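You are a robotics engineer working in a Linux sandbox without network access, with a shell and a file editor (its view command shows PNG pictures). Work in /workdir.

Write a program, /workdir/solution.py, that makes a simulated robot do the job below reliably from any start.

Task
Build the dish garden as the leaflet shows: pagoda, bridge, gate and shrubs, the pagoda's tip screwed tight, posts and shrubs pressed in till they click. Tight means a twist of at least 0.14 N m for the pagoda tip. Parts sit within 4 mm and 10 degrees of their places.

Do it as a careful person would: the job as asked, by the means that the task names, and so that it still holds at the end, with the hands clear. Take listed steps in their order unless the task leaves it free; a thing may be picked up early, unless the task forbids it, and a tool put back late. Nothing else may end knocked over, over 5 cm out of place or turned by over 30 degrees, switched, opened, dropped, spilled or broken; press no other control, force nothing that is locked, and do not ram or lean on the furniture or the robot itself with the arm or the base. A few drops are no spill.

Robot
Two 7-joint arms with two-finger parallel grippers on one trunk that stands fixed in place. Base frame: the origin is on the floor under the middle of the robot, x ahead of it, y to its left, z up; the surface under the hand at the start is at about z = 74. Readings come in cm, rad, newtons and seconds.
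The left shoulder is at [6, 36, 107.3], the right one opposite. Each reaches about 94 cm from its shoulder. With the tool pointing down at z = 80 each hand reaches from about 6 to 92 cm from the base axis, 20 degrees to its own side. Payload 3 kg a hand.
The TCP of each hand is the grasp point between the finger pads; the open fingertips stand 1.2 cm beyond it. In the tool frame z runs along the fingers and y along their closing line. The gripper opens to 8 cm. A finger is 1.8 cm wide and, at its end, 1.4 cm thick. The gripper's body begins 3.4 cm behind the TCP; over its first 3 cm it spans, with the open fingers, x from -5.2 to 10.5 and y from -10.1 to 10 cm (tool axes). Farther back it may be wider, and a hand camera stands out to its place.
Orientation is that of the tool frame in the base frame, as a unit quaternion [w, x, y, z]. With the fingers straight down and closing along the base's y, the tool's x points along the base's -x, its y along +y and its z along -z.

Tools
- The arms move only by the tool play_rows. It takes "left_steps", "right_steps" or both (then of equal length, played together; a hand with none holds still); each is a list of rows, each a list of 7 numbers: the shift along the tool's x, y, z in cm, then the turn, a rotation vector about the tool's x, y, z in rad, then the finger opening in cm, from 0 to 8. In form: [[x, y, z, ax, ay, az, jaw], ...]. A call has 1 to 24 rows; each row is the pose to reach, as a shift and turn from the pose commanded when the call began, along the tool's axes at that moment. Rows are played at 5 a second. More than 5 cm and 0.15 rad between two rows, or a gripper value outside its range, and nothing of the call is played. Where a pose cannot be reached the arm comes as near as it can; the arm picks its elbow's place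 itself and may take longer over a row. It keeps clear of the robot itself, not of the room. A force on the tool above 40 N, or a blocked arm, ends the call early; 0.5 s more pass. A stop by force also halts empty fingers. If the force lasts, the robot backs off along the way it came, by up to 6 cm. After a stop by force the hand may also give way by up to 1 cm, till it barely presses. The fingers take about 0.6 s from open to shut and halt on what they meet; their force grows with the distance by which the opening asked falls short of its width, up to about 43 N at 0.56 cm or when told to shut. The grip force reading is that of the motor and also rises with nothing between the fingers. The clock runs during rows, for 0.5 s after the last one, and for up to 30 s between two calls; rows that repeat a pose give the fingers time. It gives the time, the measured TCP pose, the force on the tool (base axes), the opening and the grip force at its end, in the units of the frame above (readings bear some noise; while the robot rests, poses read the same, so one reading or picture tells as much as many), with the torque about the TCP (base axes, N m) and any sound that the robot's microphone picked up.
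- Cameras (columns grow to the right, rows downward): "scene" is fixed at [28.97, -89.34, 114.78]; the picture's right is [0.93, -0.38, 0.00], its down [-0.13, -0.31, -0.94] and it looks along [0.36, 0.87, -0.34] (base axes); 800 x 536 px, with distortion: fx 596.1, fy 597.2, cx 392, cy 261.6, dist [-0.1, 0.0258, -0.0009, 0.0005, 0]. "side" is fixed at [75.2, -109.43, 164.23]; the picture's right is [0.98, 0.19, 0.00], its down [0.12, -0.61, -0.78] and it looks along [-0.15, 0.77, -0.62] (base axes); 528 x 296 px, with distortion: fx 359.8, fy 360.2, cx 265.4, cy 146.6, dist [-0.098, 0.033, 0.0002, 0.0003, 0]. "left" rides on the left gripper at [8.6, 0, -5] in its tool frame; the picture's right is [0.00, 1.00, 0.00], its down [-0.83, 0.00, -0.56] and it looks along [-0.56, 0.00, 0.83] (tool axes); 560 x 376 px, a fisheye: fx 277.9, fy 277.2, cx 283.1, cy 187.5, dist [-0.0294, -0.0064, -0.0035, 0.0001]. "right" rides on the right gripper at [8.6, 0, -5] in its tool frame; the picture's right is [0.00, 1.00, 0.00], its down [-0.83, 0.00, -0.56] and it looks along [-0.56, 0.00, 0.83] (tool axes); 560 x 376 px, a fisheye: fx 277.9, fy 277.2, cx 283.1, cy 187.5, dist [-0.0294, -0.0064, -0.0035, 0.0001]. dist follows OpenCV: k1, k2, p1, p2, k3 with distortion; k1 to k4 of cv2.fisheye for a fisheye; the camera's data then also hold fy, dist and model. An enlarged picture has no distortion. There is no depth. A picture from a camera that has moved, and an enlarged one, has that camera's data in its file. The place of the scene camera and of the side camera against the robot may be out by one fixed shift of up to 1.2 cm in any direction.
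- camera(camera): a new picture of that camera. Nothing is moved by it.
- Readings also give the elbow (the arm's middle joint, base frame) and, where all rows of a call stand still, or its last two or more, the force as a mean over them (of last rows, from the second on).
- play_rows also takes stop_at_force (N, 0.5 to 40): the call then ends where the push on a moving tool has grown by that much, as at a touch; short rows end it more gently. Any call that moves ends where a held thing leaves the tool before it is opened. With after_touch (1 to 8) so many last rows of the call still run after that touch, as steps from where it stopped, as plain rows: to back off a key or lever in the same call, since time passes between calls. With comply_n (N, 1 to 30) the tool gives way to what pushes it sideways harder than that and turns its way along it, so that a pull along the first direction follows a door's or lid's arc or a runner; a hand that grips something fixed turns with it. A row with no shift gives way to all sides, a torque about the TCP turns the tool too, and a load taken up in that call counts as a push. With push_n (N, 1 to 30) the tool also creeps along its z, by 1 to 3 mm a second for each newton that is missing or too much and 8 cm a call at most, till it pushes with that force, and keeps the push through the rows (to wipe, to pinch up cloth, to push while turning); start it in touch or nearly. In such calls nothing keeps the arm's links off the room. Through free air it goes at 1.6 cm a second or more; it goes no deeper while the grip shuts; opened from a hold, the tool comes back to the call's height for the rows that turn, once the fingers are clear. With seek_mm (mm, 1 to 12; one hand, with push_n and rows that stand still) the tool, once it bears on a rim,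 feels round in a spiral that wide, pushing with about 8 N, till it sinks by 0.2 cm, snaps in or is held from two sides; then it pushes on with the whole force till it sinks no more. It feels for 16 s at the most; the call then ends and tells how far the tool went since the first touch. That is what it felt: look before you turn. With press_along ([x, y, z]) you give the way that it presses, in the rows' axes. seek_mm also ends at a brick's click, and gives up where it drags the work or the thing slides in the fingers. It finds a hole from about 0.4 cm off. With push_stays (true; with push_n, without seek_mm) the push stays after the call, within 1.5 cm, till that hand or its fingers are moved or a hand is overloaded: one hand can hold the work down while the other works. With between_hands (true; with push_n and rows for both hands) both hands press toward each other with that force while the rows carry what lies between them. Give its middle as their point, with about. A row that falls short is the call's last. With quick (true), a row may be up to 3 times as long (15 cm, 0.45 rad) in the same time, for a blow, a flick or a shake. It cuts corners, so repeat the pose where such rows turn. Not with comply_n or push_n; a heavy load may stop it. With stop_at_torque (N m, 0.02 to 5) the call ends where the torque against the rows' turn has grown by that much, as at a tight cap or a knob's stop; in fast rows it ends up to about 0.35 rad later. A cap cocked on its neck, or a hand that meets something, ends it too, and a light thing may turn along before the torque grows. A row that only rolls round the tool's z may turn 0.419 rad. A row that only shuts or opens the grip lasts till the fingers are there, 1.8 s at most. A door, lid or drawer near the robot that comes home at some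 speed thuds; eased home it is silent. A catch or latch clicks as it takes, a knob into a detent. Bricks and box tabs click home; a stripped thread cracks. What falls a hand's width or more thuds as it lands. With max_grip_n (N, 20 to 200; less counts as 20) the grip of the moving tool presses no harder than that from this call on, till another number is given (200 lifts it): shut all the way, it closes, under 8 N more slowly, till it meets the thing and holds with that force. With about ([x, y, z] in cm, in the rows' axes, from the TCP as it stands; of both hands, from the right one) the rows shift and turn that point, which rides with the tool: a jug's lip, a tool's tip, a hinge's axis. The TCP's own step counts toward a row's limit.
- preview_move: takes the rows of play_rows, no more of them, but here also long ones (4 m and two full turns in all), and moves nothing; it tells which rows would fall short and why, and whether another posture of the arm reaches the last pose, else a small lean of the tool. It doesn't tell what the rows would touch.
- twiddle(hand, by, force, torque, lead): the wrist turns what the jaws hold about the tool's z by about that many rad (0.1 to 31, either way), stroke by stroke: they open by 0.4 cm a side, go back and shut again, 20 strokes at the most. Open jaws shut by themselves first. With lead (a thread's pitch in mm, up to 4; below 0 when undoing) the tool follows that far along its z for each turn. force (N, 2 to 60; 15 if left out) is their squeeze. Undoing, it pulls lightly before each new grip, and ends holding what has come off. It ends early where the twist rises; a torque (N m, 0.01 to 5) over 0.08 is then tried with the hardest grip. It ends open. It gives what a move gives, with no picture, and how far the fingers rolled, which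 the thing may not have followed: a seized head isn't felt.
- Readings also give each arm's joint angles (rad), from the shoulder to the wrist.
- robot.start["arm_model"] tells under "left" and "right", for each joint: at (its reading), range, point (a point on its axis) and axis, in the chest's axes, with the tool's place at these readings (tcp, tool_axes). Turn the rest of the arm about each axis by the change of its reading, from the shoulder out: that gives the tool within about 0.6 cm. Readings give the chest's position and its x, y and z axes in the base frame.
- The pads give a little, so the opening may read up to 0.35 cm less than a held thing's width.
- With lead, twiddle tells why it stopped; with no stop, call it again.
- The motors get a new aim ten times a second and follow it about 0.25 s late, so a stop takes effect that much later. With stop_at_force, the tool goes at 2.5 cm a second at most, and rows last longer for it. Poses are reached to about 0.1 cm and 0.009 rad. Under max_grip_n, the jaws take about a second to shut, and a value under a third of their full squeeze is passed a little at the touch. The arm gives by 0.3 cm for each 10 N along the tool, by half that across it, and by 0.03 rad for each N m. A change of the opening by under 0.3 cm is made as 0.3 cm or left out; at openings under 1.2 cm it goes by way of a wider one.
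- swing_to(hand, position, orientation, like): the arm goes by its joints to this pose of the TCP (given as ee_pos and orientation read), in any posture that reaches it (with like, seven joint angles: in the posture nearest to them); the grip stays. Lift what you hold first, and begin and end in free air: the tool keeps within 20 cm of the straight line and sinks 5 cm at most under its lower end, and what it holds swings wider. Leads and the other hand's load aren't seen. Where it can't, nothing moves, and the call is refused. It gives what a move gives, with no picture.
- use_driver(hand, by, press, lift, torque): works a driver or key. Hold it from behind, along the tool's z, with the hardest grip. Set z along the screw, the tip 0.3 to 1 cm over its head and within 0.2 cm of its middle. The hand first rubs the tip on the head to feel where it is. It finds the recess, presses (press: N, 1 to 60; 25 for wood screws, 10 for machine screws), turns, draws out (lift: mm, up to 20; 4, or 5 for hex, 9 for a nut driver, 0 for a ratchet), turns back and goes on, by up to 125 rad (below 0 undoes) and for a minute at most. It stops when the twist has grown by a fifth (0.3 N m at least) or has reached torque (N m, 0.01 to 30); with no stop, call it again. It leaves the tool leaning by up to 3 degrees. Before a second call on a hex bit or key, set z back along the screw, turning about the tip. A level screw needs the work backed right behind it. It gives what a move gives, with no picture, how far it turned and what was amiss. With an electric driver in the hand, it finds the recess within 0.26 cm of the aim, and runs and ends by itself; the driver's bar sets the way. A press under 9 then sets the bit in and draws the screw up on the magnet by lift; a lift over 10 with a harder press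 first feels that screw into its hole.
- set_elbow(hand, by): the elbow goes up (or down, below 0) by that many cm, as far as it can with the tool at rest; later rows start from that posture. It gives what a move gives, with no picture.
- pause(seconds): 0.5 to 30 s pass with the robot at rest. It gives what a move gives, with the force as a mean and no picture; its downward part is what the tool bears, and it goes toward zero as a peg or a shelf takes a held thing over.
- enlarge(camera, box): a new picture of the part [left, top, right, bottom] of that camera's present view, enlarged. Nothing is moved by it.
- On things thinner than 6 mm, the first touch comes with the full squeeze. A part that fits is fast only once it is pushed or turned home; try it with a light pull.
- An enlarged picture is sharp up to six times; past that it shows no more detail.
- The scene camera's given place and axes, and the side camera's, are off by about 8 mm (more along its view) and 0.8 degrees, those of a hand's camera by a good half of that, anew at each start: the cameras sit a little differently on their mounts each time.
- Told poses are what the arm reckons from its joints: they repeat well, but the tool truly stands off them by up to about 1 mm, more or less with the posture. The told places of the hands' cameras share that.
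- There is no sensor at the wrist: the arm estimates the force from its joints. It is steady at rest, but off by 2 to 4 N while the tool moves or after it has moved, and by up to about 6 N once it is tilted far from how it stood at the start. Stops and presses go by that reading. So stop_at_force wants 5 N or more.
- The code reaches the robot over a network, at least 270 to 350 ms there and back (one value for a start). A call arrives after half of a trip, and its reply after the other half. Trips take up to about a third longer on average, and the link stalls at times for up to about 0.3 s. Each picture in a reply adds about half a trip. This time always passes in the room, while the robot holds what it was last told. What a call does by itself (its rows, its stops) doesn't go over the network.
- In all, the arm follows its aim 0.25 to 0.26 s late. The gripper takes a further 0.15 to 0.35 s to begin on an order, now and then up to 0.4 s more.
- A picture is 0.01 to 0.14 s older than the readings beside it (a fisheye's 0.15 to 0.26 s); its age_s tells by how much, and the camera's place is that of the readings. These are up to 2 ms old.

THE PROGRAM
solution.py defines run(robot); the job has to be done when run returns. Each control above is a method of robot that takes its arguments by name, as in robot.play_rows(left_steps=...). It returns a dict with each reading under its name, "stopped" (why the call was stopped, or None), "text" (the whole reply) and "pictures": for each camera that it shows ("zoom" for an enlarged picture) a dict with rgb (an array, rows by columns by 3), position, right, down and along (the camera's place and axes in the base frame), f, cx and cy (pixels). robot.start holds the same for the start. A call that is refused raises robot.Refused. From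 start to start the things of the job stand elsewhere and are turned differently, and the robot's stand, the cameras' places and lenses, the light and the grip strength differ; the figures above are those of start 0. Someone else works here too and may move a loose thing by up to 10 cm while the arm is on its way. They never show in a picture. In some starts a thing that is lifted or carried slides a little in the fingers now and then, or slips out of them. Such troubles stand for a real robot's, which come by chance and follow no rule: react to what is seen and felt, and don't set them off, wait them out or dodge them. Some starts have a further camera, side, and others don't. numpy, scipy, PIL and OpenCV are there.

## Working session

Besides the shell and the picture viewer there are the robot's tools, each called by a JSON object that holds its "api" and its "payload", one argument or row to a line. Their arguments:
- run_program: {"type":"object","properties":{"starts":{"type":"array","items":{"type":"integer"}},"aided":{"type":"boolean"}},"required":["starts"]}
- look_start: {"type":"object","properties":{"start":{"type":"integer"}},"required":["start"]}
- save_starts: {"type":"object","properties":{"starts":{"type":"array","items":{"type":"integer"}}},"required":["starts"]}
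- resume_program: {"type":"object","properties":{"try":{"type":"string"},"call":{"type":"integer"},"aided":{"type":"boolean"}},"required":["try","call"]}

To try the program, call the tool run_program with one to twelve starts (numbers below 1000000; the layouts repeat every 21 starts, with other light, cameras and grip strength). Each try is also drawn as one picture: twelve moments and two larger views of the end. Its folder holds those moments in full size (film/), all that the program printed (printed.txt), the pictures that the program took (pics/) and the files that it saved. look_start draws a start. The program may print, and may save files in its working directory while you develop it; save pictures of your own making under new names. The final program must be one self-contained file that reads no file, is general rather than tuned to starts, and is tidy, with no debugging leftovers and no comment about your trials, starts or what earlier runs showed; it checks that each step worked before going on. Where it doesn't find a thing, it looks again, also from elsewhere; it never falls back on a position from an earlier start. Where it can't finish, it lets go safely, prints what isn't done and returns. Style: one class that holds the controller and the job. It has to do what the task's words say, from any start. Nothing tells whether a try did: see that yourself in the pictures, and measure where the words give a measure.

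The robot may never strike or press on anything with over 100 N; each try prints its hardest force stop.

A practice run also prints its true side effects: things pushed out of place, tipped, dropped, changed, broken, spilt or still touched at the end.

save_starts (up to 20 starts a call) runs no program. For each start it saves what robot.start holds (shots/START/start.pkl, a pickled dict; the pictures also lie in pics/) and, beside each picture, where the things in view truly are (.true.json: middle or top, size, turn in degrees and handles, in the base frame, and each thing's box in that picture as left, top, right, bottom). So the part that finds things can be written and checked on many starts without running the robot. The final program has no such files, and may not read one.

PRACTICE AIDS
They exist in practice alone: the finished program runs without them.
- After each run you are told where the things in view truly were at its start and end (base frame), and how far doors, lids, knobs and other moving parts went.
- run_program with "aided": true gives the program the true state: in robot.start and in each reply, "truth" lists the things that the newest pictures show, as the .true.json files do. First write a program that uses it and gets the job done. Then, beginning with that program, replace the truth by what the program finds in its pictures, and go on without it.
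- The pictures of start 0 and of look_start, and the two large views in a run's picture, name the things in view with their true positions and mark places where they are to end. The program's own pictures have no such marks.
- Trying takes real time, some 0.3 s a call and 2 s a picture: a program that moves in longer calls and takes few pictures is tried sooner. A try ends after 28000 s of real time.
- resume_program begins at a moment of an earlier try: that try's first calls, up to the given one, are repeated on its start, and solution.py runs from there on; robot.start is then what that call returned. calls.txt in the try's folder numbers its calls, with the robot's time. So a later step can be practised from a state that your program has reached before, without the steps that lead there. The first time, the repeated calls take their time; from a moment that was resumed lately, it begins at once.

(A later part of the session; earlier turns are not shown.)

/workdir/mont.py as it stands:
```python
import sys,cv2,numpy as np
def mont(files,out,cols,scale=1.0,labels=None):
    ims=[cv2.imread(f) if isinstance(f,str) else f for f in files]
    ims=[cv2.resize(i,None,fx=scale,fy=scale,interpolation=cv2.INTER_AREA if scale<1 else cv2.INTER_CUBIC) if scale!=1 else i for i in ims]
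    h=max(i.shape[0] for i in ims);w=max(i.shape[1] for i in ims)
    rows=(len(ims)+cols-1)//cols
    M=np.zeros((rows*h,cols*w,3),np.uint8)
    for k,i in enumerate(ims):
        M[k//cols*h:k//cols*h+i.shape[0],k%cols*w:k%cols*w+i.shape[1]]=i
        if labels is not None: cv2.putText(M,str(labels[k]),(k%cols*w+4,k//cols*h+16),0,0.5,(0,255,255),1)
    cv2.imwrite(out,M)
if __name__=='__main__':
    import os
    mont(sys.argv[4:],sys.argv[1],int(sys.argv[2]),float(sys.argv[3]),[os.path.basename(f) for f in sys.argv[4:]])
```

View /workdir/v/a.png

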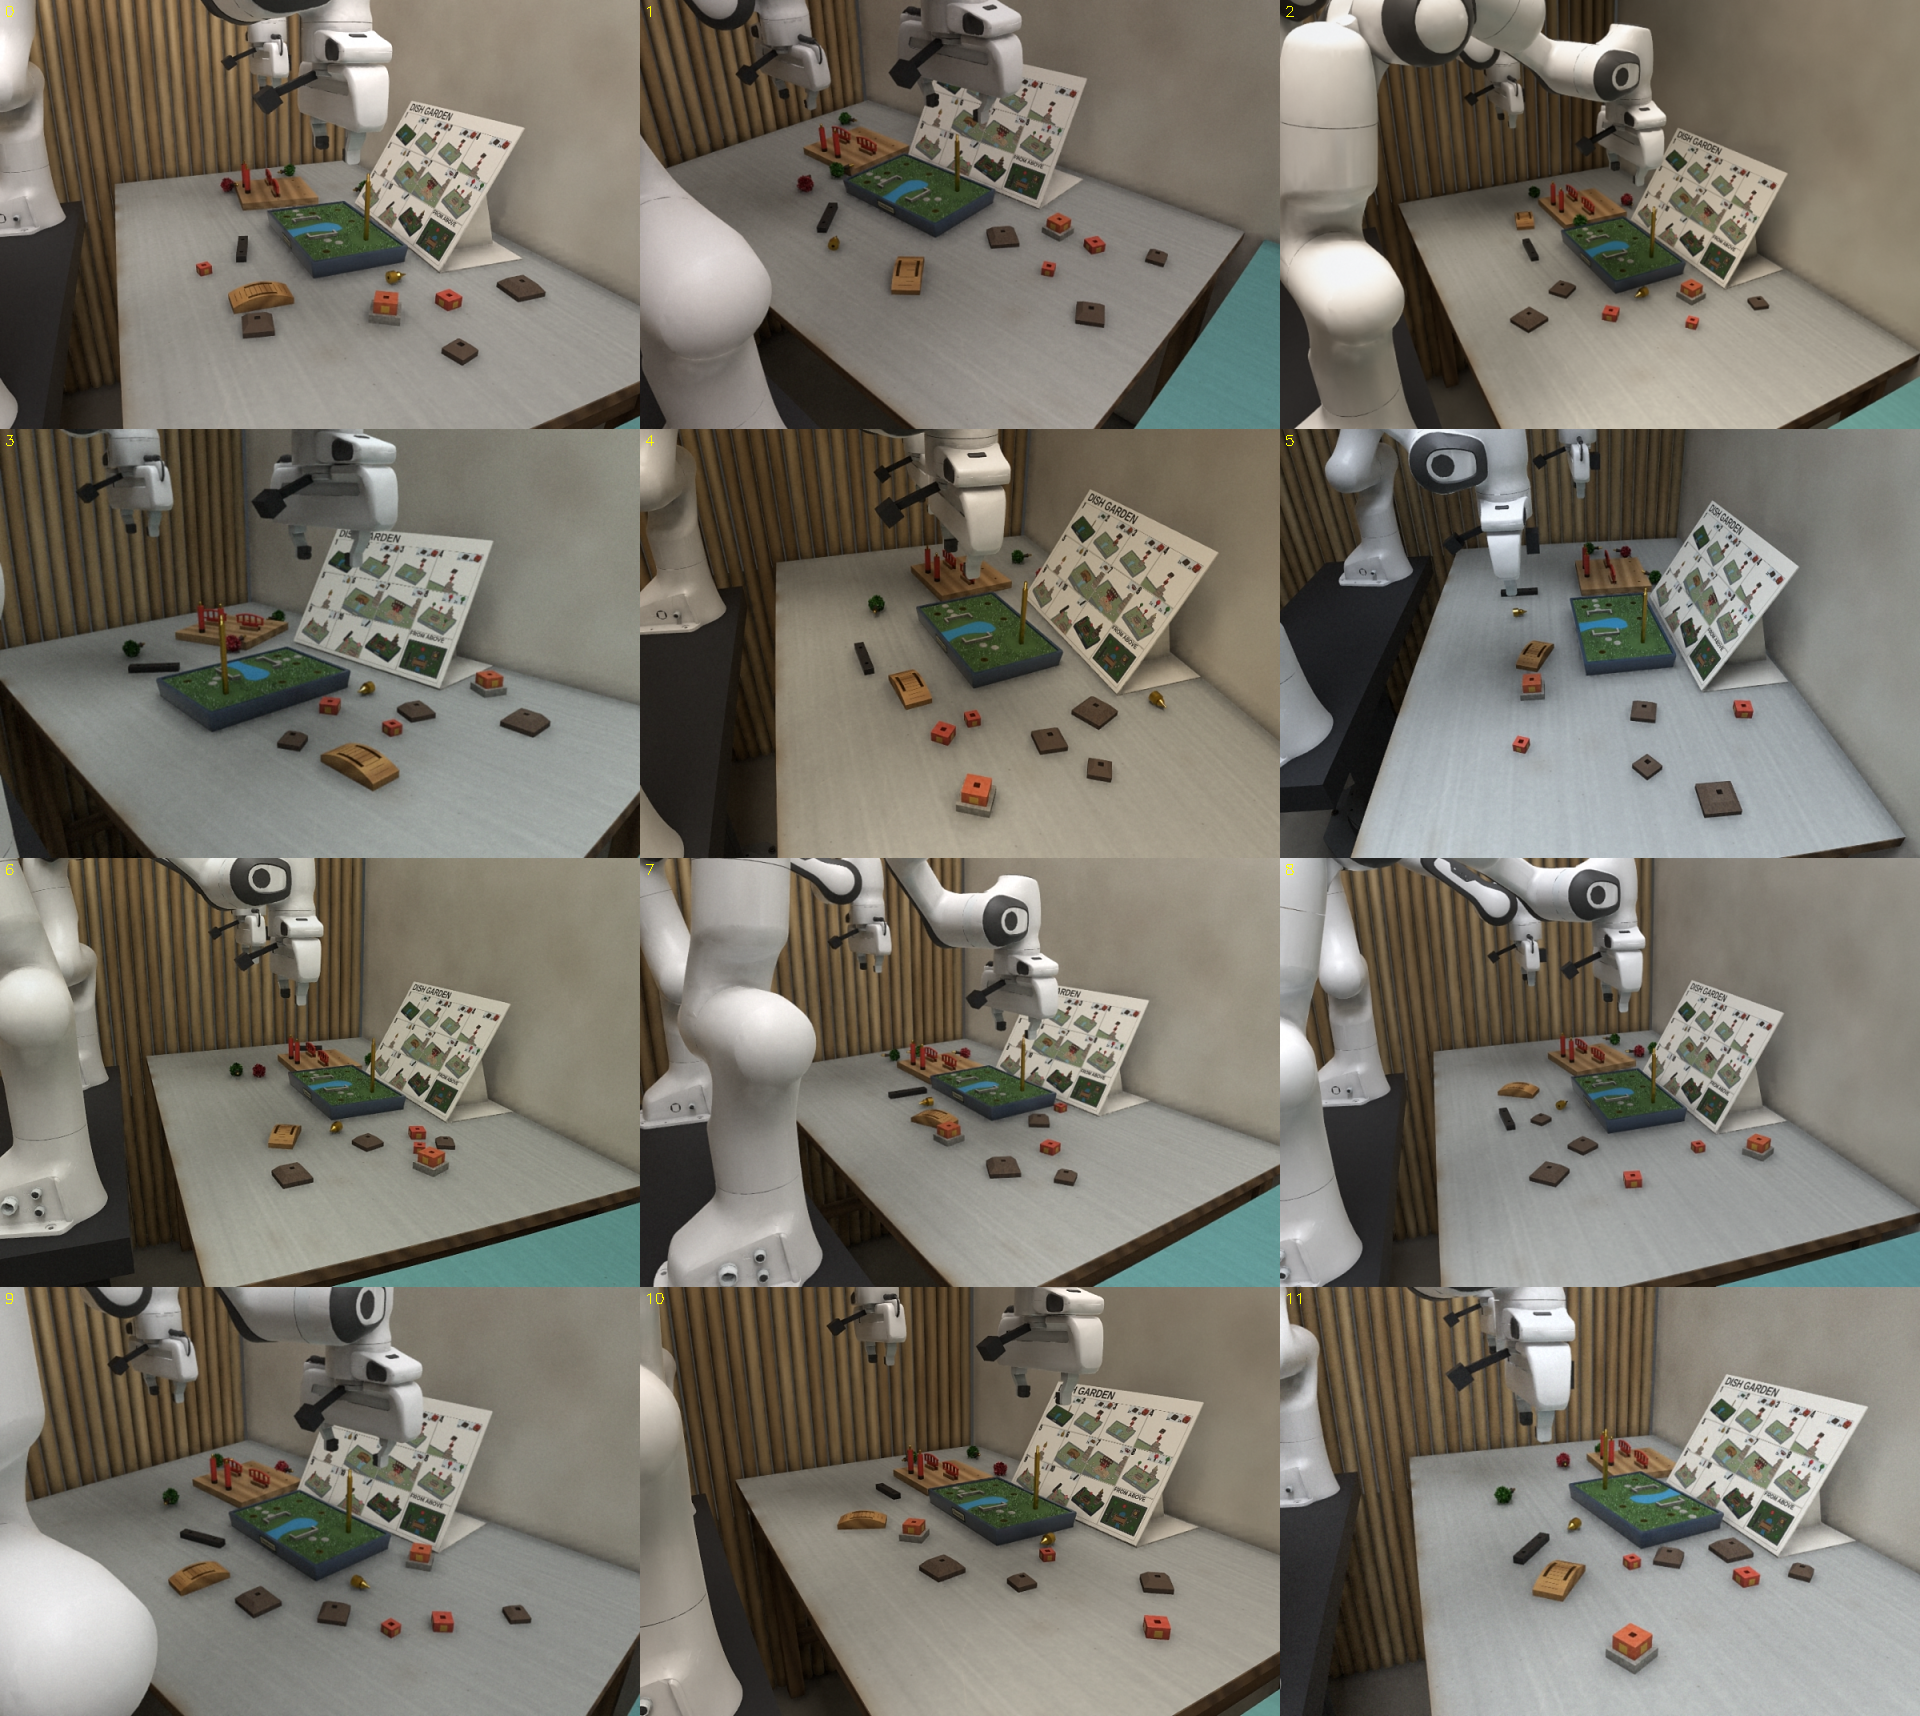

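View /workdir/v/b.png

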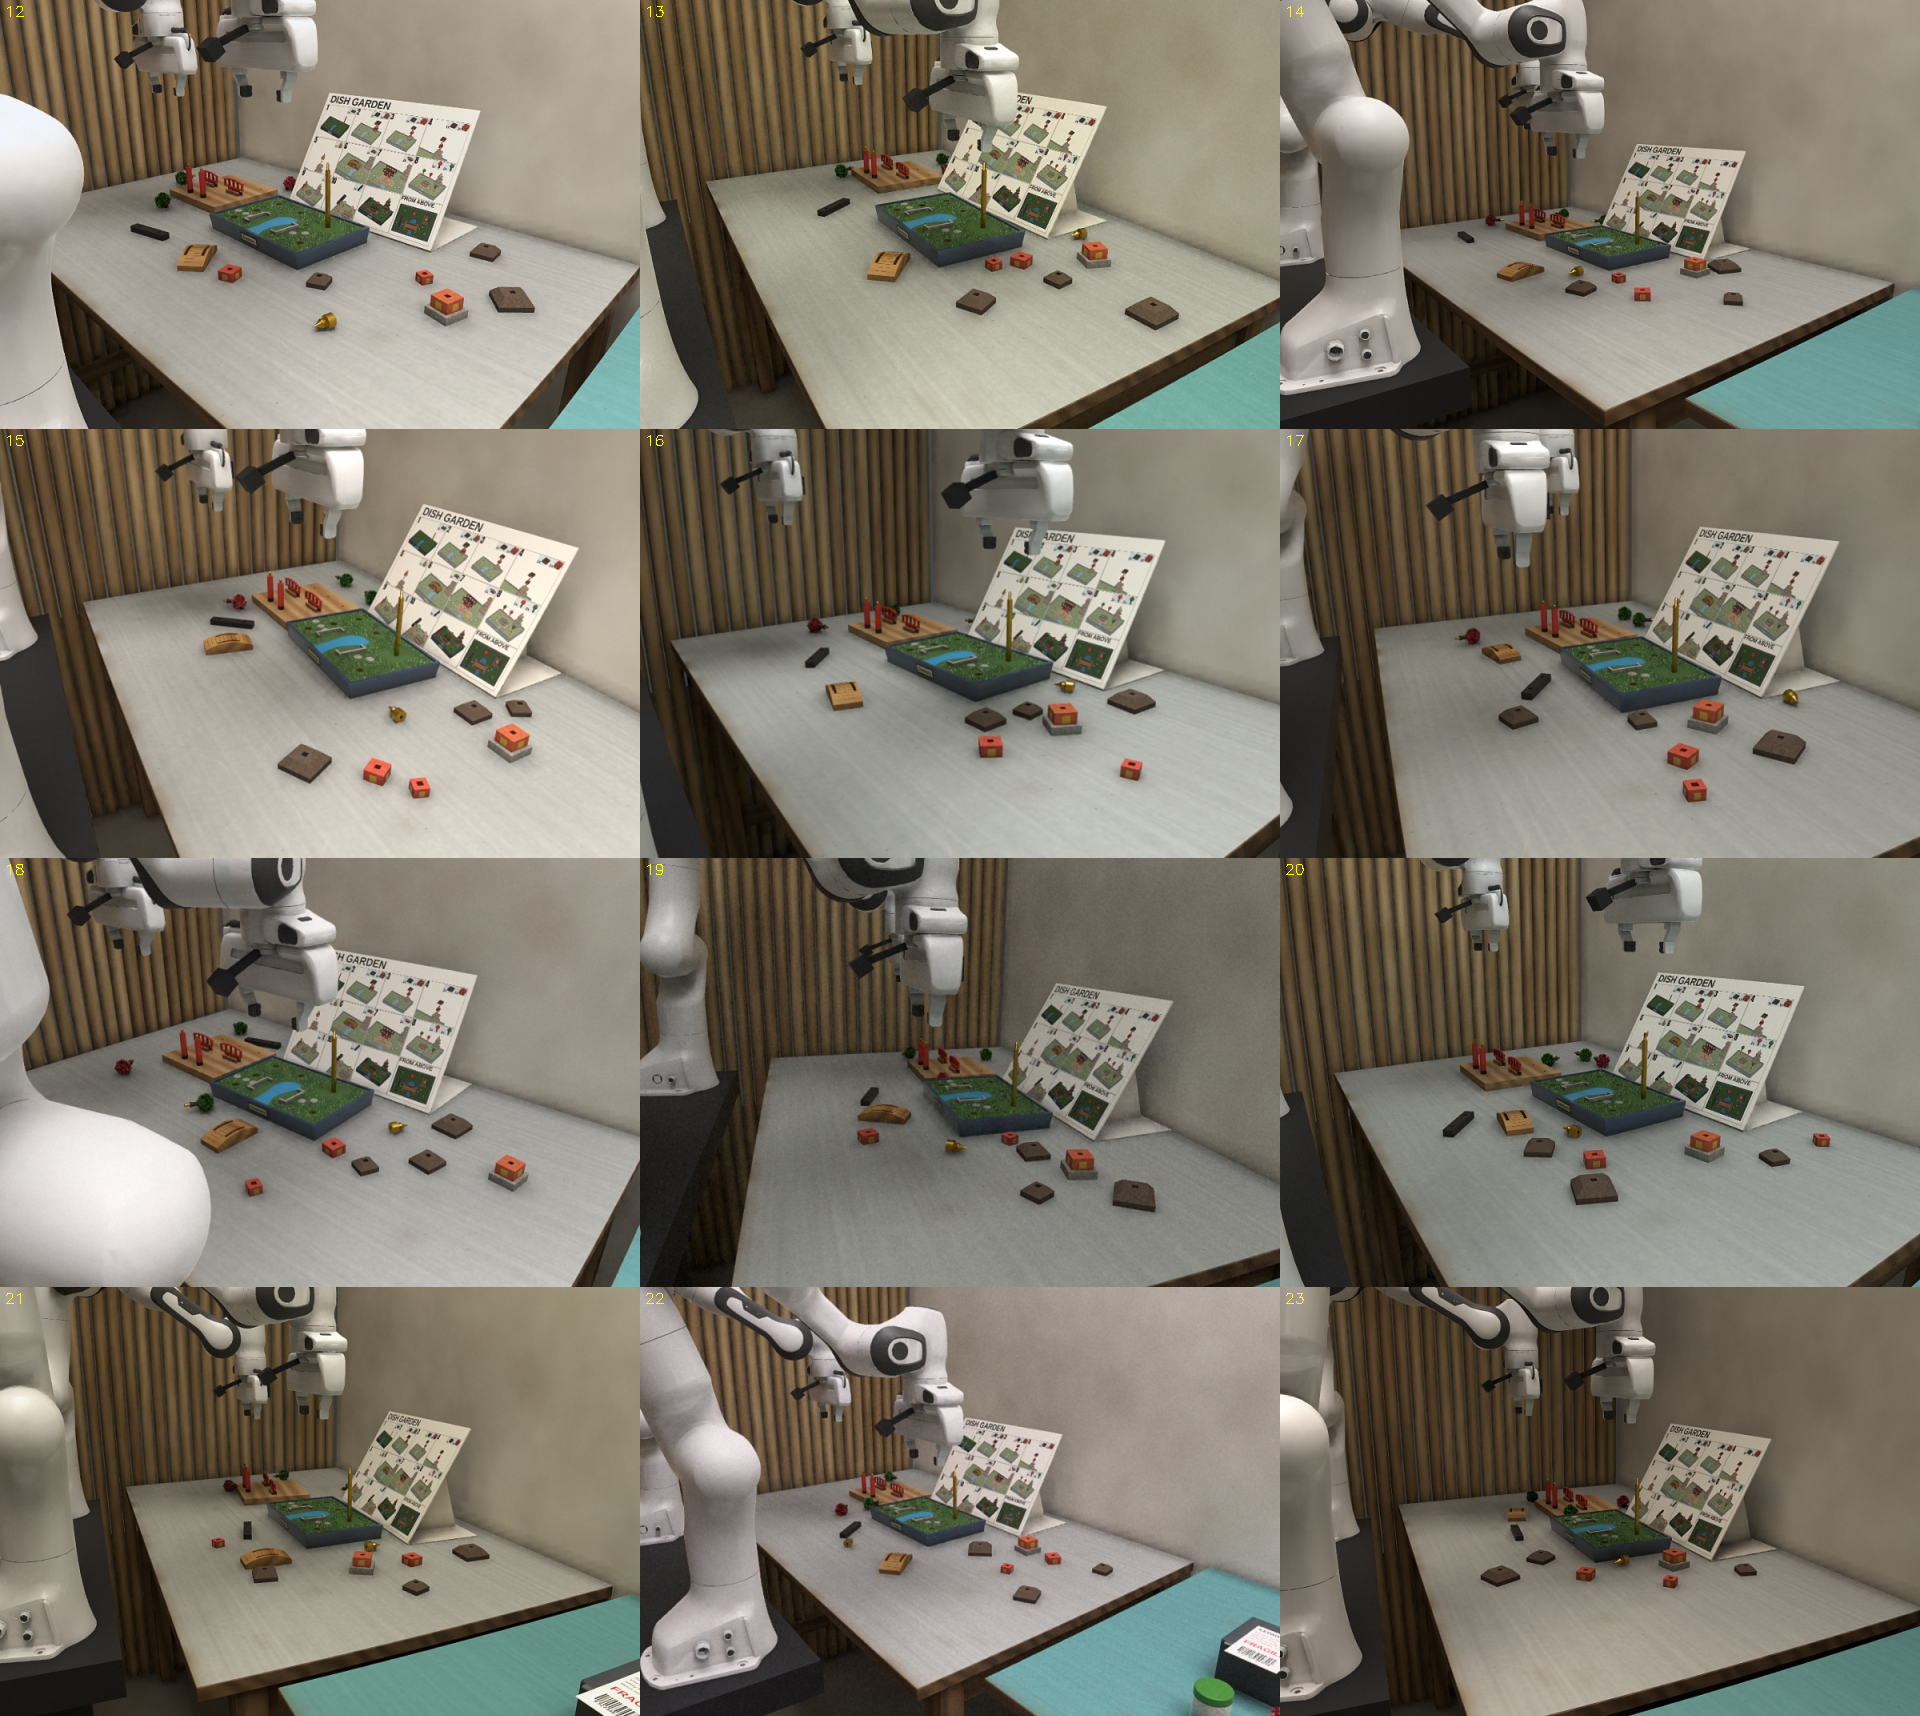

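```bash
cd /workdir; cat > tr.py <<'E'
import json,glob,pickle
def truth(s):
    T={}
    for f in glob.glob(f'/workdir/shots/{s}/pics/*.true.json'):
        for t in json.load(open(f))['things']:
            T[(t['name'],tuple(t['centre']))]=t
    return [t for k,t in sorted(T.items())]
E
python3 - <<'E'
from tr import *
import collections
N=collections.defaultdict(list)
for s in range(0,40):
    T=truth(s)
    d=[t for t in T if t['name']=='garden dish'][0]
    p=[t for t in T if t['name']=='gate post']
    print(s,len(T),d['centre'],d['yaw'],[(q['centre'][:2],q['yaw']) for q in p], [(t['name'][:3],t['centre'],t['yaw'],t['tilt']) for t in T if 'shrub' in t['name']])
    for t in T: N[t['name']].append(t)
import numpy as np
for n,l in N.items():
    c=np.array([t['centre'] for t in l]);print(n,len(l),c.min(0),c.max(0),set(tuple(t['size']) for t in l),set(t['tilt'] for t in l))
E
```

```text
0 16 [68.6, -2.3, 82.4] -91.0 [([59.5, 32.5], 83.0), ([60.3, 38.5], 83.0)] [('gre', [90.1, 25.0, 75.9], 106.0, 90), ('red', [56.6, 41.1, 76.3], -148.0, 98)]
1 16 [69.0, -2.8, 82.4] -89.0 [([67.5, 25.5], 90.0), ([67.5, 31.5], 90.0)] [('gre', [86.3, 45.5, 75.9], -161.0, 90), ('red', [54.3, 20.5, 75.9], -49.0, 90)]
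2 16 [71.0, 2.0, 82.4] -90.0 [([67.5, 30.5], 90.0), ([67.5, 36.5], 90.0)] [('gre', [66.6, 50.2, 75.9], -24.0, 90), ('red', [89.5, 28.6, 75.9], 172.0, 90)]
3 16 [60.0, 1.0, 82.4] 178.0 [([70.4, 37.2], 112.0), ([72.6, 31.6], 112.0)] [('gre', [53.1, 37.4, 75.9], -67.0, 90), ('red', [71.8, 24.3, 76.3], -81.0, 101)]
4 16 [68.5, 3.6, 82.4] -83.0 [([65.2, 38.6], 99.0), ([66.1, 32.6], 99.0)] [('gre', [48.5, 23.2, 75.9], 165.0, 90), ('red', [94.3, 29.2, 75.9], -16.0, 90)]
5 16 [71.7, -9.9, 82.4] -88.0 [([67.5, 20.5], 90.0), ([67.5, 26.5], 90.0)] [('gre', [71.9, 42.9, 75.9], -91.0, 90), ('red', [81.0, 39.0, 75.9], 60.0, 90)]
6 16 [71.0, -1.2, 82.4] -89.0 [([67.5, 25.5], 90.0), ([67.5, 31.5], 90.0)] [('gre', [90.3, 21.4, 75.9], 164.0, 90), ('red', [54.9, 23.9, 75.9], -1.0, 90)]
7 16 [73.2, 4.5, 82.4] -91.0 [([67.5, 30.5], 90.0), ([67.5, 36.5], 90.0)] [('gre', [76.1, 51.0, 75.9], 76.0, 90), ('red', [86.7, 39.2, 76.3], 91.0, 100)]
8 16 [71.8, 6.3, 82.4] -88.0 [([64.5, 42.8], 102.0), ([65.8, 36.9], 102.0)] [('gre', [94.9, 41.0, 75.9], -153.0, 90), ('red', [87.5, 41.0, 75.9], -109.0, 90)]
9 16 [70.7, 1.7, 82.4] -95.0 [([72.0, 30.5], 90.0), ([72.0, 36.5], 90.0)] [('gre', [83.8, 49.5, 75.9], -122.0, 90), ('red', [91.6, 31.5, 75.9], -177.0, 90)]
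10 16 [72.5, -2.6, 82.4] -91.0 [([67.5, 25.5], 90.0), ([67.5, 31.5], 90.0)] [('gre', [94.6, 42.3, 75.9], 178.0, 90), ('red', [91.1, 24.1, 75.9], -13.0, 90)]
11 16 [76.4, -1.1, 82.4] 98.0 [([80.7, 26.2], 89.0), ([80.8, 32.2], 89.0)] [('gre', [83.4, 39.5, 76.3], 170.0, 101), ('red', [70.0, 33.7, 75.9], 169.0, 90)]
12 16 [68.5, -4.8, 82.4] -92.0 [([67.5, 25.5], 90.0), ([67.5, 31.5], 90.0)] [('gre', [74.5, 45.0, 75.9], -94.0, 90), ('red', [91.3, 17.6, 75.9], -174.0, 90)]
13 16 [65.7, -5.7, 82.4] -91.0 [([66.7, 35.3], 89.0), ([66.8, 41.3], 89.0)] [('gre', [62.3, 47.3, 76.1], -76.0, 95), ('red', [88.9, 33.7, 75.9], -1.0, 90)]
14 16 [72.5, -9.1, 82.4] -92.0 [([67.5, 20.5], 90.0), ([67.5, 26.5], 90.0)] [('gre', [85.8, 32.7, 76.3], 98.0, 101), ('red', [64.7, 40.0, 75.9], -122.0, 90)]
15 16 [72.6, -5.4, 82.4] -94.0 [([67.5, 20.5], 90.0), ([67.5, 26.5], 90.0)] [('gre', [92.9, 32.7, 75.9], 15.0, 90), ('red', [59.3, 30.6, 75.9], 48.0, 90)]
16 16 [72.2, 7.8, 82.4] -87.0 [([68.3, 37.8], 90.0), ([68.3, 43.8], 90.0)] [('gre', [94.6, 33.5, 75.9], 26.0, 90), ('red', [58.9, 53.3, 75.9], -150.0, 90)]
17 16 [70.7, -12.0, 82.4] -91.0 [([64.1, 22.1], 97.0), ([64.8, 16.1], 97.0)] [('gre', [91.1, 32.3, 75.9], -27.0, 90), ('red', [45.9, 26.1, 75.9], 97.0, 90)]
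18 16 [71.4, 4.0, 82.4] -88.0 [([67.5, 30.5], 90.0), ([67.5, 36.5], 90.0)] [('gre', [91.6, 44.1, 75.9], -12.0, 90), ('red', [55.5, 44.0, 75.9], -64.0, 90)]
19 16 [72.0, 0.5, 82.4] -91.0 [([67.5, 30.5], 90.0), ([67.5, 36.5], 90.0)] [('gre', [91.2, 46.4, 75.9], 2.0, 90), ('red', [70.2, 19.2, 75.9], -112.0, 90)]
20 16 [71.6, 2.7, 82.4] -89.0 [([56.9, 34.3], 87.0), ([57.2, 40.3], 87.0)] [('gre', [78.8, 38.8, 75.9], -76.0, 90), ('red', [90.0, 31.0, 75.9], 0.0, 90)]
21 16 [68.6, -2.3, 82.4] -91.0 [([59.5, 32.5], 83.0), ([60.3, 38.5], 83.0)] [('gre', [90.1, 25.0, 75.9], 106.0, 90), ('red', [56.6, 41.1, 76.3], -148.0, 98)]
22 16 [69.0, -2.8, 82.4] -89.0 [([67.5, 25.5], 90.0), ([67.5, 31.5], 90.0)] [('gre', [86.3, 45.5, 75.9], -161.0, 90), ('red', [54.3, 20.5, 75.9], -49.0, 90)]
23 16 [71.0, 2.0, 82.4] -90.0 [([67.5, 30.5], 90.0), ([67.5, 36.5], 90.0)] [('gre', [66.7, 50.2, 75.9], -24.0, 90), ('red', [89.5, 28.5, 75.9], 172.0, 90)]
24 16 [60.0, 1.0, 82.4] 178.0 [([70.4, 37.2], 112.0), ([72.6, 31.6], 112.0)] [('gre', [53.1, 37.4, 75.9], -67.0, 90), ('red', [71.8, 24.3, 76.3], -81.0, 101)]
25 16 [68.5, 3.6, 82.4] -83.0 [([65.2, 38.6], 99.0), ([66.1, 32.6], 99.0)] [('gre', [48.5, 23.2, 75.9], 165.0, 90), ('red', [94.3, 29.2, 75.9], -16.0, 90)]
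26 16 [71.7, -9.9, 82.4] -88.0 [([67.5, 20.5], 90.0), ([67.5, 26.5], 90.0)] [('gre', [71.9, 42.9, 75.9], -91.0, 90), ('red', [81.0, 39.0, 75.9], 60.0, 90)]
27 16 [71.0, -1.2, 82.4] -89.0 [([67.5, 25.5], 90.0), ([67.5, 31.5], 90.0)] [('gre', [90.3, 21.4, 75.9], 164.0, 90), ('red', [54.9, 23.9, 75.9], -1.0, 90)]
28 16 [73.2, 4.5, 82.4] -91.0 [([67.5, 30.5], 90.0), ([67.5, 36.5], 90.0)] [('gre', [76.0, 51.0, 75.9], 76.0, 90), ('red', [86.7, 39.2, 76.3], 91.0, 100)]
29 16 [71.8, 6.3, 82.4] -88.0 [([64.5, 42.8], 102.0), ([65.8, 36.9], 102.0)] [('gre', [94.9, 41.0, 75.9], -153.0, 90), ('red', [87.5, 41.0, 75.9], -109.0, 90)]
30 16 [70.7, 1.7, 82.4] -95.0 [([72.0, 30.5], 90.0), ([72.0, 36.5], 90.0)] [('gre', [83.8, 49.5, 75.9], -122.0, 90), ('red', [91.6, 31.4, 75.9], -177.0, 90)]
31 16 [72.5, -2.6, 82.4] -91.0 [([67.5, 25.5], 90.0), ([67.5, 31.5], 90.0)] [('gre', [94.6, 42.2, 75.9], 178.0, 90), ('red', [91.1, 24.0, 75.9], -13.0, 90)]
32 16 [76.4, -1.1, 82.4] 98.0 [([80.7, 26.2], 89.0), ([80.8, 32.2], 89.0)] [('gre', [83.4, 39.5, 76.3], 170.0, 101), ('red', [70.0, 33.7, 75.9], 169.0, 90)]
33 16 [68.5, -4.8, 82.4] -92.0 [([67.5, 25.5], 90.0), ([67.5, 31.5], 90.0)] [('gre', [74.5, 45.0, 75.9], -94.0, 90), ('red', [91.3, 17.6, 75.9], -174.0, 90)]
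34 16 [65.7, -5.7, 82.4] -91.0 [([66.7, 35.4], 89.0), ([66.8, 41.4], 89.0)] [('gre', [62.3, 47.3, 76.1], -76.0, 95), ('red', [88.9, 33.7, 75.9], -1.0, 90)]
35 16 [72.5, -9.1, 82.4] -92.0 [([67.5, 20.5], 90.0), ([67.5, 26.5], 90.0)] [('gre', [85.8, 32.7, 76.3], 98.0, 101), ('red', [64.7, 40.0, 75.9], -122.0, 90)]
36 16 [72.6, -5.4, 82.4] -94.0 [([67.5, 20.5], 90.0), ([67.5, 26.5], 90.0)] [('gre', [92.9, 32.7, 75.9], 15.0, 90), ('red', [59.3, 30.6, 75.9], 48.0, 90)]
37 16 [72.2, 7.8, 82.4] -87.0 [([68.2, 43.8], 90.0), ([68.3, 37.8], 90.0)] [('gre', [94.5, 33.5, 75.9], 26.0, 90), ('red', [58.9, 53.3, 75.9], -150.0, 90)]
38 16 [70.7, -12.0, 82.4] -91.0 [([64.1, 22.1], 97.0), ([64.8, 16.1], 97.0)] [('gre', [91.1, 32.3, 75.9], -27.0, 90), ('red', [45.9, 26.1, 75.9], 97.0, 90)]
39 16 [71.4, 4.0, 82.4] -88.0 [([67.5, 30.5], 90.0), ([67.5, 36.5], 90.0)] [('gre', [91.6, 44.1, 75.9], -12.0, 90), ('red', [55.4, 44.0, 75.9], -64.0, 90)]
bridge deck 40 [ 44.5 -31.   75.2] [56.5 32.8 75.2] {(10.0, 5.0, 2.4)} {0}
bridge railing 80 [63.7 13.5 78. ] [87.8 45.7 78. ] {(7.8, 0.5, 4.0)} {0}
garden dish 40 [ 60.  -12.   82.4] [76.4  7.8 82.4] {(30.0, 20.0, 16.9)} {0}
gate lintel 40 [ 41.3 -10.8  74.7] [89.5 47.6 74.7] {(2.0, 10.4, 1.4)} {0}
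gate post 80 [56.9 16.1 79.2] [80.8 43.8 79.2] {(1.5, 1.5, 8.9)} {0}
green shrub 40 [48.5 21.4 75.9] [94.9 51.  76.3] {(4.0, 3.8, 6.2)} {90, 101, 95}
large roof 40 [ 40.  -59.3  75. ] [90.1 -9.9 75. ] {(5.8, 5.8, 2.1)} {0}
large storey 40 [ 45.2 -52.9  74.9] [ 91.  -11.   74.9] {(3.1, 3.1, 1.8)} {0}
medium roof 40 [ 44.9 -53.1  74.9] [88.8 -5.9 74.9] {(4.7, 4.7, 1.9)} {0}
pagoda plinth 40 [ 49.3 -47.   75.7] [91.5 -4.9 75.7] {(4.8, 4.8, 3.4)} {0}
pagoda tip 40 [ 44.2 -36.1  75.1] [91.   9.  75.1] {(2.2, 2.2, 3.6)} {90}
red shrub 40 [45.9 17.6 75.9] [94.3 53.3 76.3] {(4.0, 3.8, 6.2)} {98, 101, 100, 90}
small roof 40 [ 49.6 -54.8  74.8] [90.2  2.5 74.8] {(3.6, 3.6, 1.7)} {0}
small storey 40 [ 40.7 -52.3  74.8] [92.  -6.8 74.8] {(2.3, 2.3, 1.6)} {0}
```

```bash
cd /workdir; cat > lib0.py <<'E'
import numpy as np, cv2, pickle
from scipy.spatial.transform import Rotation as Ro
def qR(q): return Ro.from_quat([q[1],q[2],q[3],q[0]]).as_matrix()
def Rq(R):
    q=Ro.from_matrix(R).as_quat(); return [q[3],q[0],q[1],q[2]]
def down(yaw=0,tilt=0):
    # yaw 0: tool x = -X ; tilt>0: fingers lean toward tool -x
    R0=np.diag([-1.,1,-1])
    return Ro.from_euler('z',yaw,degrees=True).as_matrix()@Ro.from_euler('y',-tilt,degrees=True).as_matrix()@R0
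class B:
    def __init__(s,robot):
        s.r=robot; s.last=robot.start; s.n=0
        s.cmd={h:(np.array(robot.start[h+'_ee_pos']),qR(robot.start[h+'_orientation'])) for h in('left','right')}
        s.jaw={h:robot.start[h+'_gripper_width'] for h in('left','right')}
    def pose(s,h): return np.array(s.last[h+'_ee_pos']),qR(s.last[h+'_orientation'])
    def go(s,h,p,R=None,jaw=None,step=4.0,**k):
        p0,R0=s.pose(h)
        if R is None: R=R0
        if jaw is None: jaw=s.jaw[h]
        s.jaw[h]=jaw
        p=np.array(p,float)
        d=R0.T@(p-p0); w=Ro.from_matrix(R0.T@R).as_rotvec()
        n=int(max(1,np.ceil(np.linalg.norm(d)/step),np.ceil(np.linalg.norm(w)/0.14)))
        if n>24:
            s.go(h,(p+p0)/2,R0@Ro.from_rotvec(w/2).as_matrix(),jaw,step,**k); return s.go(h,p,R,jaw,step,**k)
        rows=[[*(d*i/n),*(w*i/n),jaw] for i in range(1,n+1)]
        rows=[[float(x) for x in r] for r in rows]
        s.last=s.r.play_rows(**{h+'_steps':rows},**k)
        print(h,'go',np.round(p,2),'->',s.last[h+'_ee_pos'],s.last['stopped'],list(s.last['pictures']))
        return s.last
    def save(s,name,r):
        pickle.dump(r,open(name+'.pkl','wb'))
E
cat lib0.py > solution.py; cat >> solution.py <<'E'
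def run(robot):
    b=B(robot)
    print([a for a in dir(robot) if not a.startswith('_')])
    r=robot.enlarge(camera='scene',box=[440,110,670,345]); print(r['text']); print({k:(v.shape if hasattr(v,'shape') else v) for k,v in r['pictures']['zoom'].items()})
    r=b.go('left',[60,40,105]); print(r['text'])
    r=b.go('right',[62,-2,108],down(0,25)); print(r['text'])
    r=robot.camera(camera='right'); print(r['text'])
    for box in ([140,60,420,250],[140,126,420,315],[140,188,420,376]):
        r=robot.enlarge(camera='right',box=box); print(r['text']); print({k:(v.shape if hasattr(v,'shape') else v) for k,v in r['pictures']['zoom'].items()})
E
```

```text
(no output)
```

{"api": "run_program", "payload": {
  "starts": [0],
  "aided": true
}}

```text
start 0: the program ran to its end; ended at 7 s after 7 calls; force stops 0; side effects: none; picture: runs/003_start0/film.png
truly, at the start (base frame, cm): garden dish middle [68.6, -2.3, 82.4], turned -91.0 degrees; pagoda plinth middle [64.4, -32.6, 75.7], turned 146.0 degrees; large roof middle [90.1, -35.1, 75.0], turned 176.0 degrees; large storey middle [75.7, -33.7, 74.9], turned -83.0 degrees; medium roof middle [45.0, -28.3, 74.9], turned -12.0 degrees; small storey middle [40.7, -6.8, 74.8], turned -167.0 degrees; small roof middle [69.0, -45.3, 74.8], turned -165.0 degrees; bridge railing middle [67.4, 39.1, 78.0], turned -97.0 degrees; bridge railing middle [66.0, 28.2, 78.0], turned -97.0 degrees; bridge deck middle [47.7, -20.8, 75.2], turned 177.0 degrees; gate lintel middle [49.7, -0.1, 74.7], turned 164.0 degrees; pagoda tip middle [72.2, -23.3, 75.1], turned 1.0 degrees; gate post middle [60.3, 38.5, 79.2], turned 83.0 degrees; gate post middle [59.5, 32.5, 79.2], turned 83.0 degrees; green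 shrub middle [90.1, 25.0, 75.9], turned 106.0 degrees; red shrub middle [56.6, 41.1, 76.3], turned -148.0 degrees
truly, at the end (base frame, cm): garden dish middle [68.6, -2.3, 82.4], turned -91.0 degrees; pagoda plinth middle [64.4, -32.6, 75.7], turned 146.0 degrees; large roof middle [90.1, -35.1, 75.0], turned 176.0 degrees; large storey middle [75.7, -33.7, 74.9], turned -83.0 degrees; medium roof middle [45.0, -28.3, 74.9], turned -12.0 degrees; small storey middle [40.7, -6.8, 74.8], turned -167.0 degrees; small roof middle [69.0, -45.3, 74.8], turned -165.0 degrees; bridge railing middle [67.4, 39.1, 78.0], turned -97.0 degrees; bridge railing middle [66.0, 28.2, 78.0], turned -97.0 degrees; bridge deck middle [47.7, -20.8, 75.2], turned 177.0 degrees; gate lintel middle [49.7, -0.1, 74.7], turned 164.0 degrees; pagoda tip middle [72.2, -23.3, 75.1], turned 1.0 degrees; gate post middle [60.3, 38.5, 79.2], turned 83.0 degrees; gate post middle [59.5, 32.5, 79.2], turned 83.0 degrees; green shrub middle [90.1, 25.0, 75.9], turned 106.0 degrees; red shrub middle [56.6, 41.1, 76.3], turned -148.0 degrees
['Refused', 'start']
2.23 times; it has an f, cx and cy of its own
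{'position': (3,), 'right': (3,), 'down': (3,), 'along': (3,), 'f': 1331.7, 'cx': 27.3, 'cy': 346.8, 'age_s': 0.067, 'rgb': (538, 800, 3)}
left go [ 60.  40. 105.] -> [60.01, 40.0, 105.04] None []
t: 2.3
left_ee_pos: [60.01, 40.0, 105.04]
left_orientation: [-0.001, -0.001, 1.0, -0.001]
left_force: [-0.2, -0.3, -2.7]
left_wrist_torque: [0.03, 0.06, 0.13]
left_gripper_width: 8.0
left_grasp_force: 0.0
left_joint angles: [-0.007, 0.003, -0.068, 2.119, 0.002, 1.019, -0.073]
left_elbow: [14.31, 36.61, 138.9]
right_ee_pos: [56.06, -31.24, 101.34]
right_orientation: [0.0, -0.001, 1.0, 0.0]
right_force: [0.1, -0.7, 0.2]
right_wrist_torque: [0.0, 0.07, -0.04]
right_gripper_width: 8.0
right_grasp_force: 0.0
right_joint angles: [0.061, -0.063, 0.033, 2.302, 0.002, 0.902, 0.091]
right_elbow: [12.22, -35.29, 139.4]
left joints allow a turn about the tool's z of: [3.491, -2.094]
chest position: [-0.0, 0.02, 107.3]
chest axes: [[1.0, 0.0001, 0.0], [-0.0001, 1.0, -0.0001], [0.0, 0.0001, 1.0]]
right go [ 62.  -2. 108.] -> [62.04, -1.95, 108.04] None []
t: 4.7
left_ee_pos: [59.99, 39.97, 105.04]
left_orientation: [-0.001, -0.001, 1.0, 0.0]
left_force: [-0.3, -0.4, -1.1]
left_wrist_torque: [0.06, 0.05, 0.01]
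left_gripper_width: 8.0
left_grasp_force: 0.0
left_joint angles: [-0.005, 0.003, -0.068, 2.121, 0.0, 1.019, -0.073]
left_elbow: [14.31, 36.61, 138.9]
right_ee_pos: [62.04, -1.95, 108.04]
right_orientation: [0.218, -0.001, 0.976, 0.0]
right_force: [-1.0, -1.9, 0.4]
right_wrist_torque: [0.07, -0.19, -0.09]
right_gripper_width: 8.0
right_grasp_force: 0.0
right_joint angles: [0.328, 0.162, 0.265, 1.96, -0.442, 0.698, 0.874]
right_elbow: [17.62, -29.79, 137.18]
right joints allow a turn about the tool's z of: [1.222, -4.538]
chest position: [-0.0, -0.0, 107.3]
chest axes: [[1.0, 0.0, 0.0], [0.0, 1.0, 0.0001], [0.0, -0.0001, 1.0]]
taken
1.64 times; it has an f, cx and cy of its own
{'position': (3,), 'right': (3,), 'down': (3,), 'along': (3,), 'f': 456.3, 'cx': 287.6, 'cy': 349.9, 'age_s': 0.228, 'rgb': (560, 560, 3)}
1.64 times; it has an f, cx and cy of its own
{'position': (3,), 'right': (3,), 'down': (3,), 'along': (3,), 'f': 456.3, 'cx': 287.6, 'cy': 208.8, 'age_s': 0.244, 'rgb': (560, 560, 3)}
1.43 times; it has an f, cx and cy of its own
{'position': (3,), 'right': (3,), 'down': (3,), 'along': (3,), 'f': 396.7, 'cx': 288.0, 'cy': 89.1, 'age_s': 0.247, 'rgb': (560, 560, 3)}
```

```bash
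cd /workdir; ls -R runs/003_start0; cat runs/003_start0/calls.txt; python3 -c "
from mont import *
import glob
f=sorted(glob.glob('runs/003_start0/pics/*.png'));print(f)
"
```

```text
runs/003_start0:
calls.txt
film
film.png
pics
printed.txt
solution.py

runs/003_start0/film:
00_0s.png
01_0s.png
02_0s.png
03_5s.png
04_5s.png
05_5s.png
06_5s.png
07_5s.png
08_5s.png
09_7s.png
10_7s.png
11_7s.png

runs/003_start0/pics:
000_left.json
000_left.png
000_right.json
000_right.png
000_scene.json
000_scene.png
000_side.json
000_side.png
001_zoom.json
001_zoom.png
004_right.json
004_right.png
005_zoom.json
005_zoom.png
007_zoom.json
007_zoom.png
008_zoom.json
008_zoom.png
1 0.2 s enlarge
2 2.3 s play_rows
3 4.7 s play_rows
4 5.0 s camera
5 5.4 s enlarge
6 5.9 s enlarge
7 6.3 s enlarge
['runs/003_start0/pics/000_left.png', 'runs/003_start0/pics/000_right.png', 'runs/003_start0/pics/000_scene.png', 'runs/003_start0/pics/000_side.png', 'runs/003_start0/pics/001_zoom.png', 'runs/003_start0/pics/004_right.png', 'runs/003_start0/pics/005_zoom.png', 'runs/003_start0/pics/007_zoom.png', 'runs/003_start0/pics/008_zoom.png']
```

View /workdir/runs/003_start0/film.png

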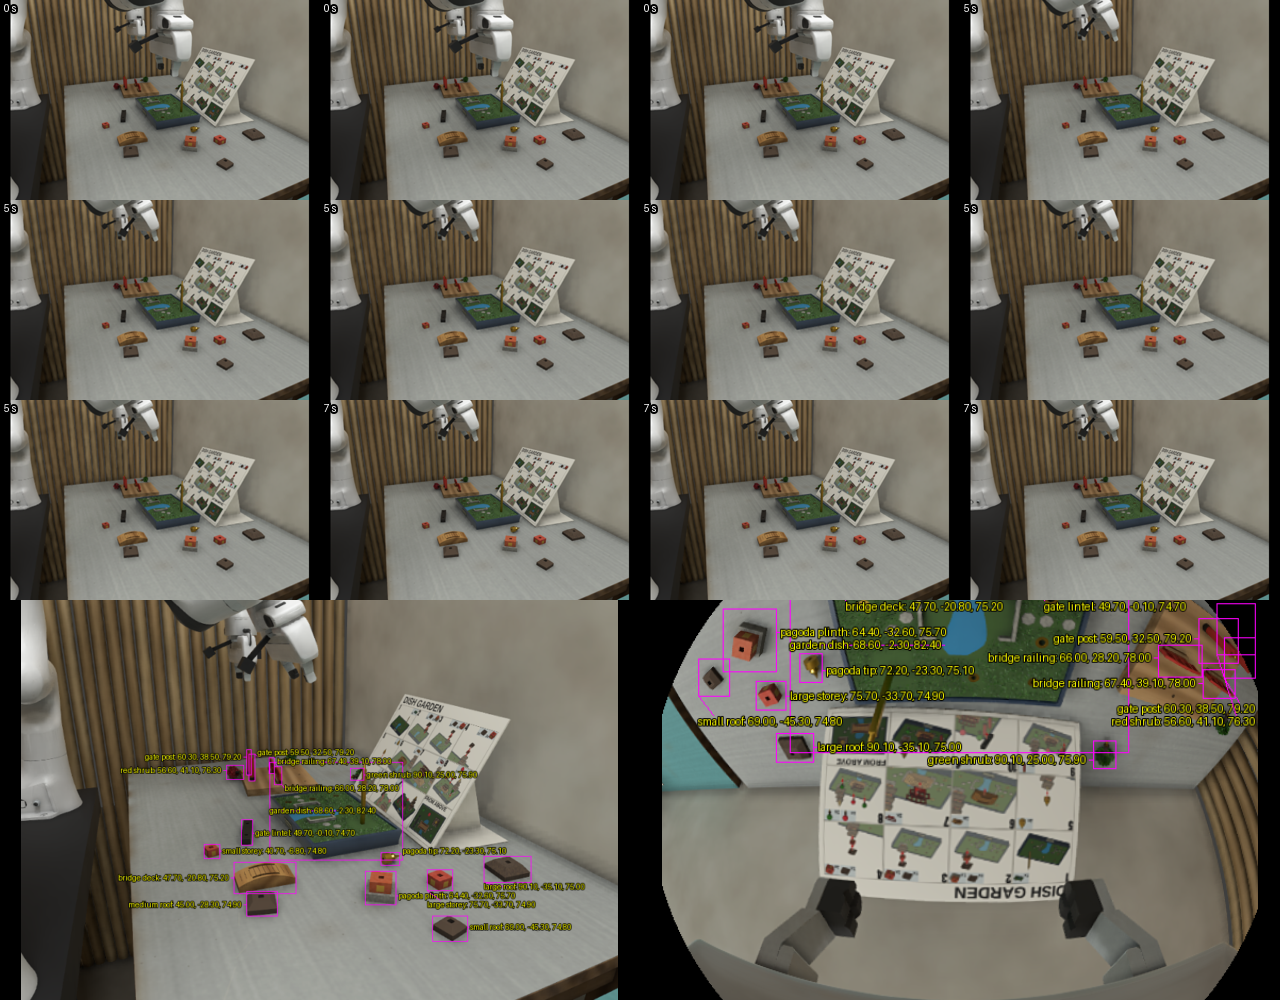

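```bash
cd /workdir; python3 mont.py v/a.png 2 1.3 runs/003_start0/pics/004_right.png runs/003_start0/pics/005_zoom.png runs/003_start0/pics/007_zoom.png runs/003_start0/pics/001_zoom.png
```

```text
(no output)
```

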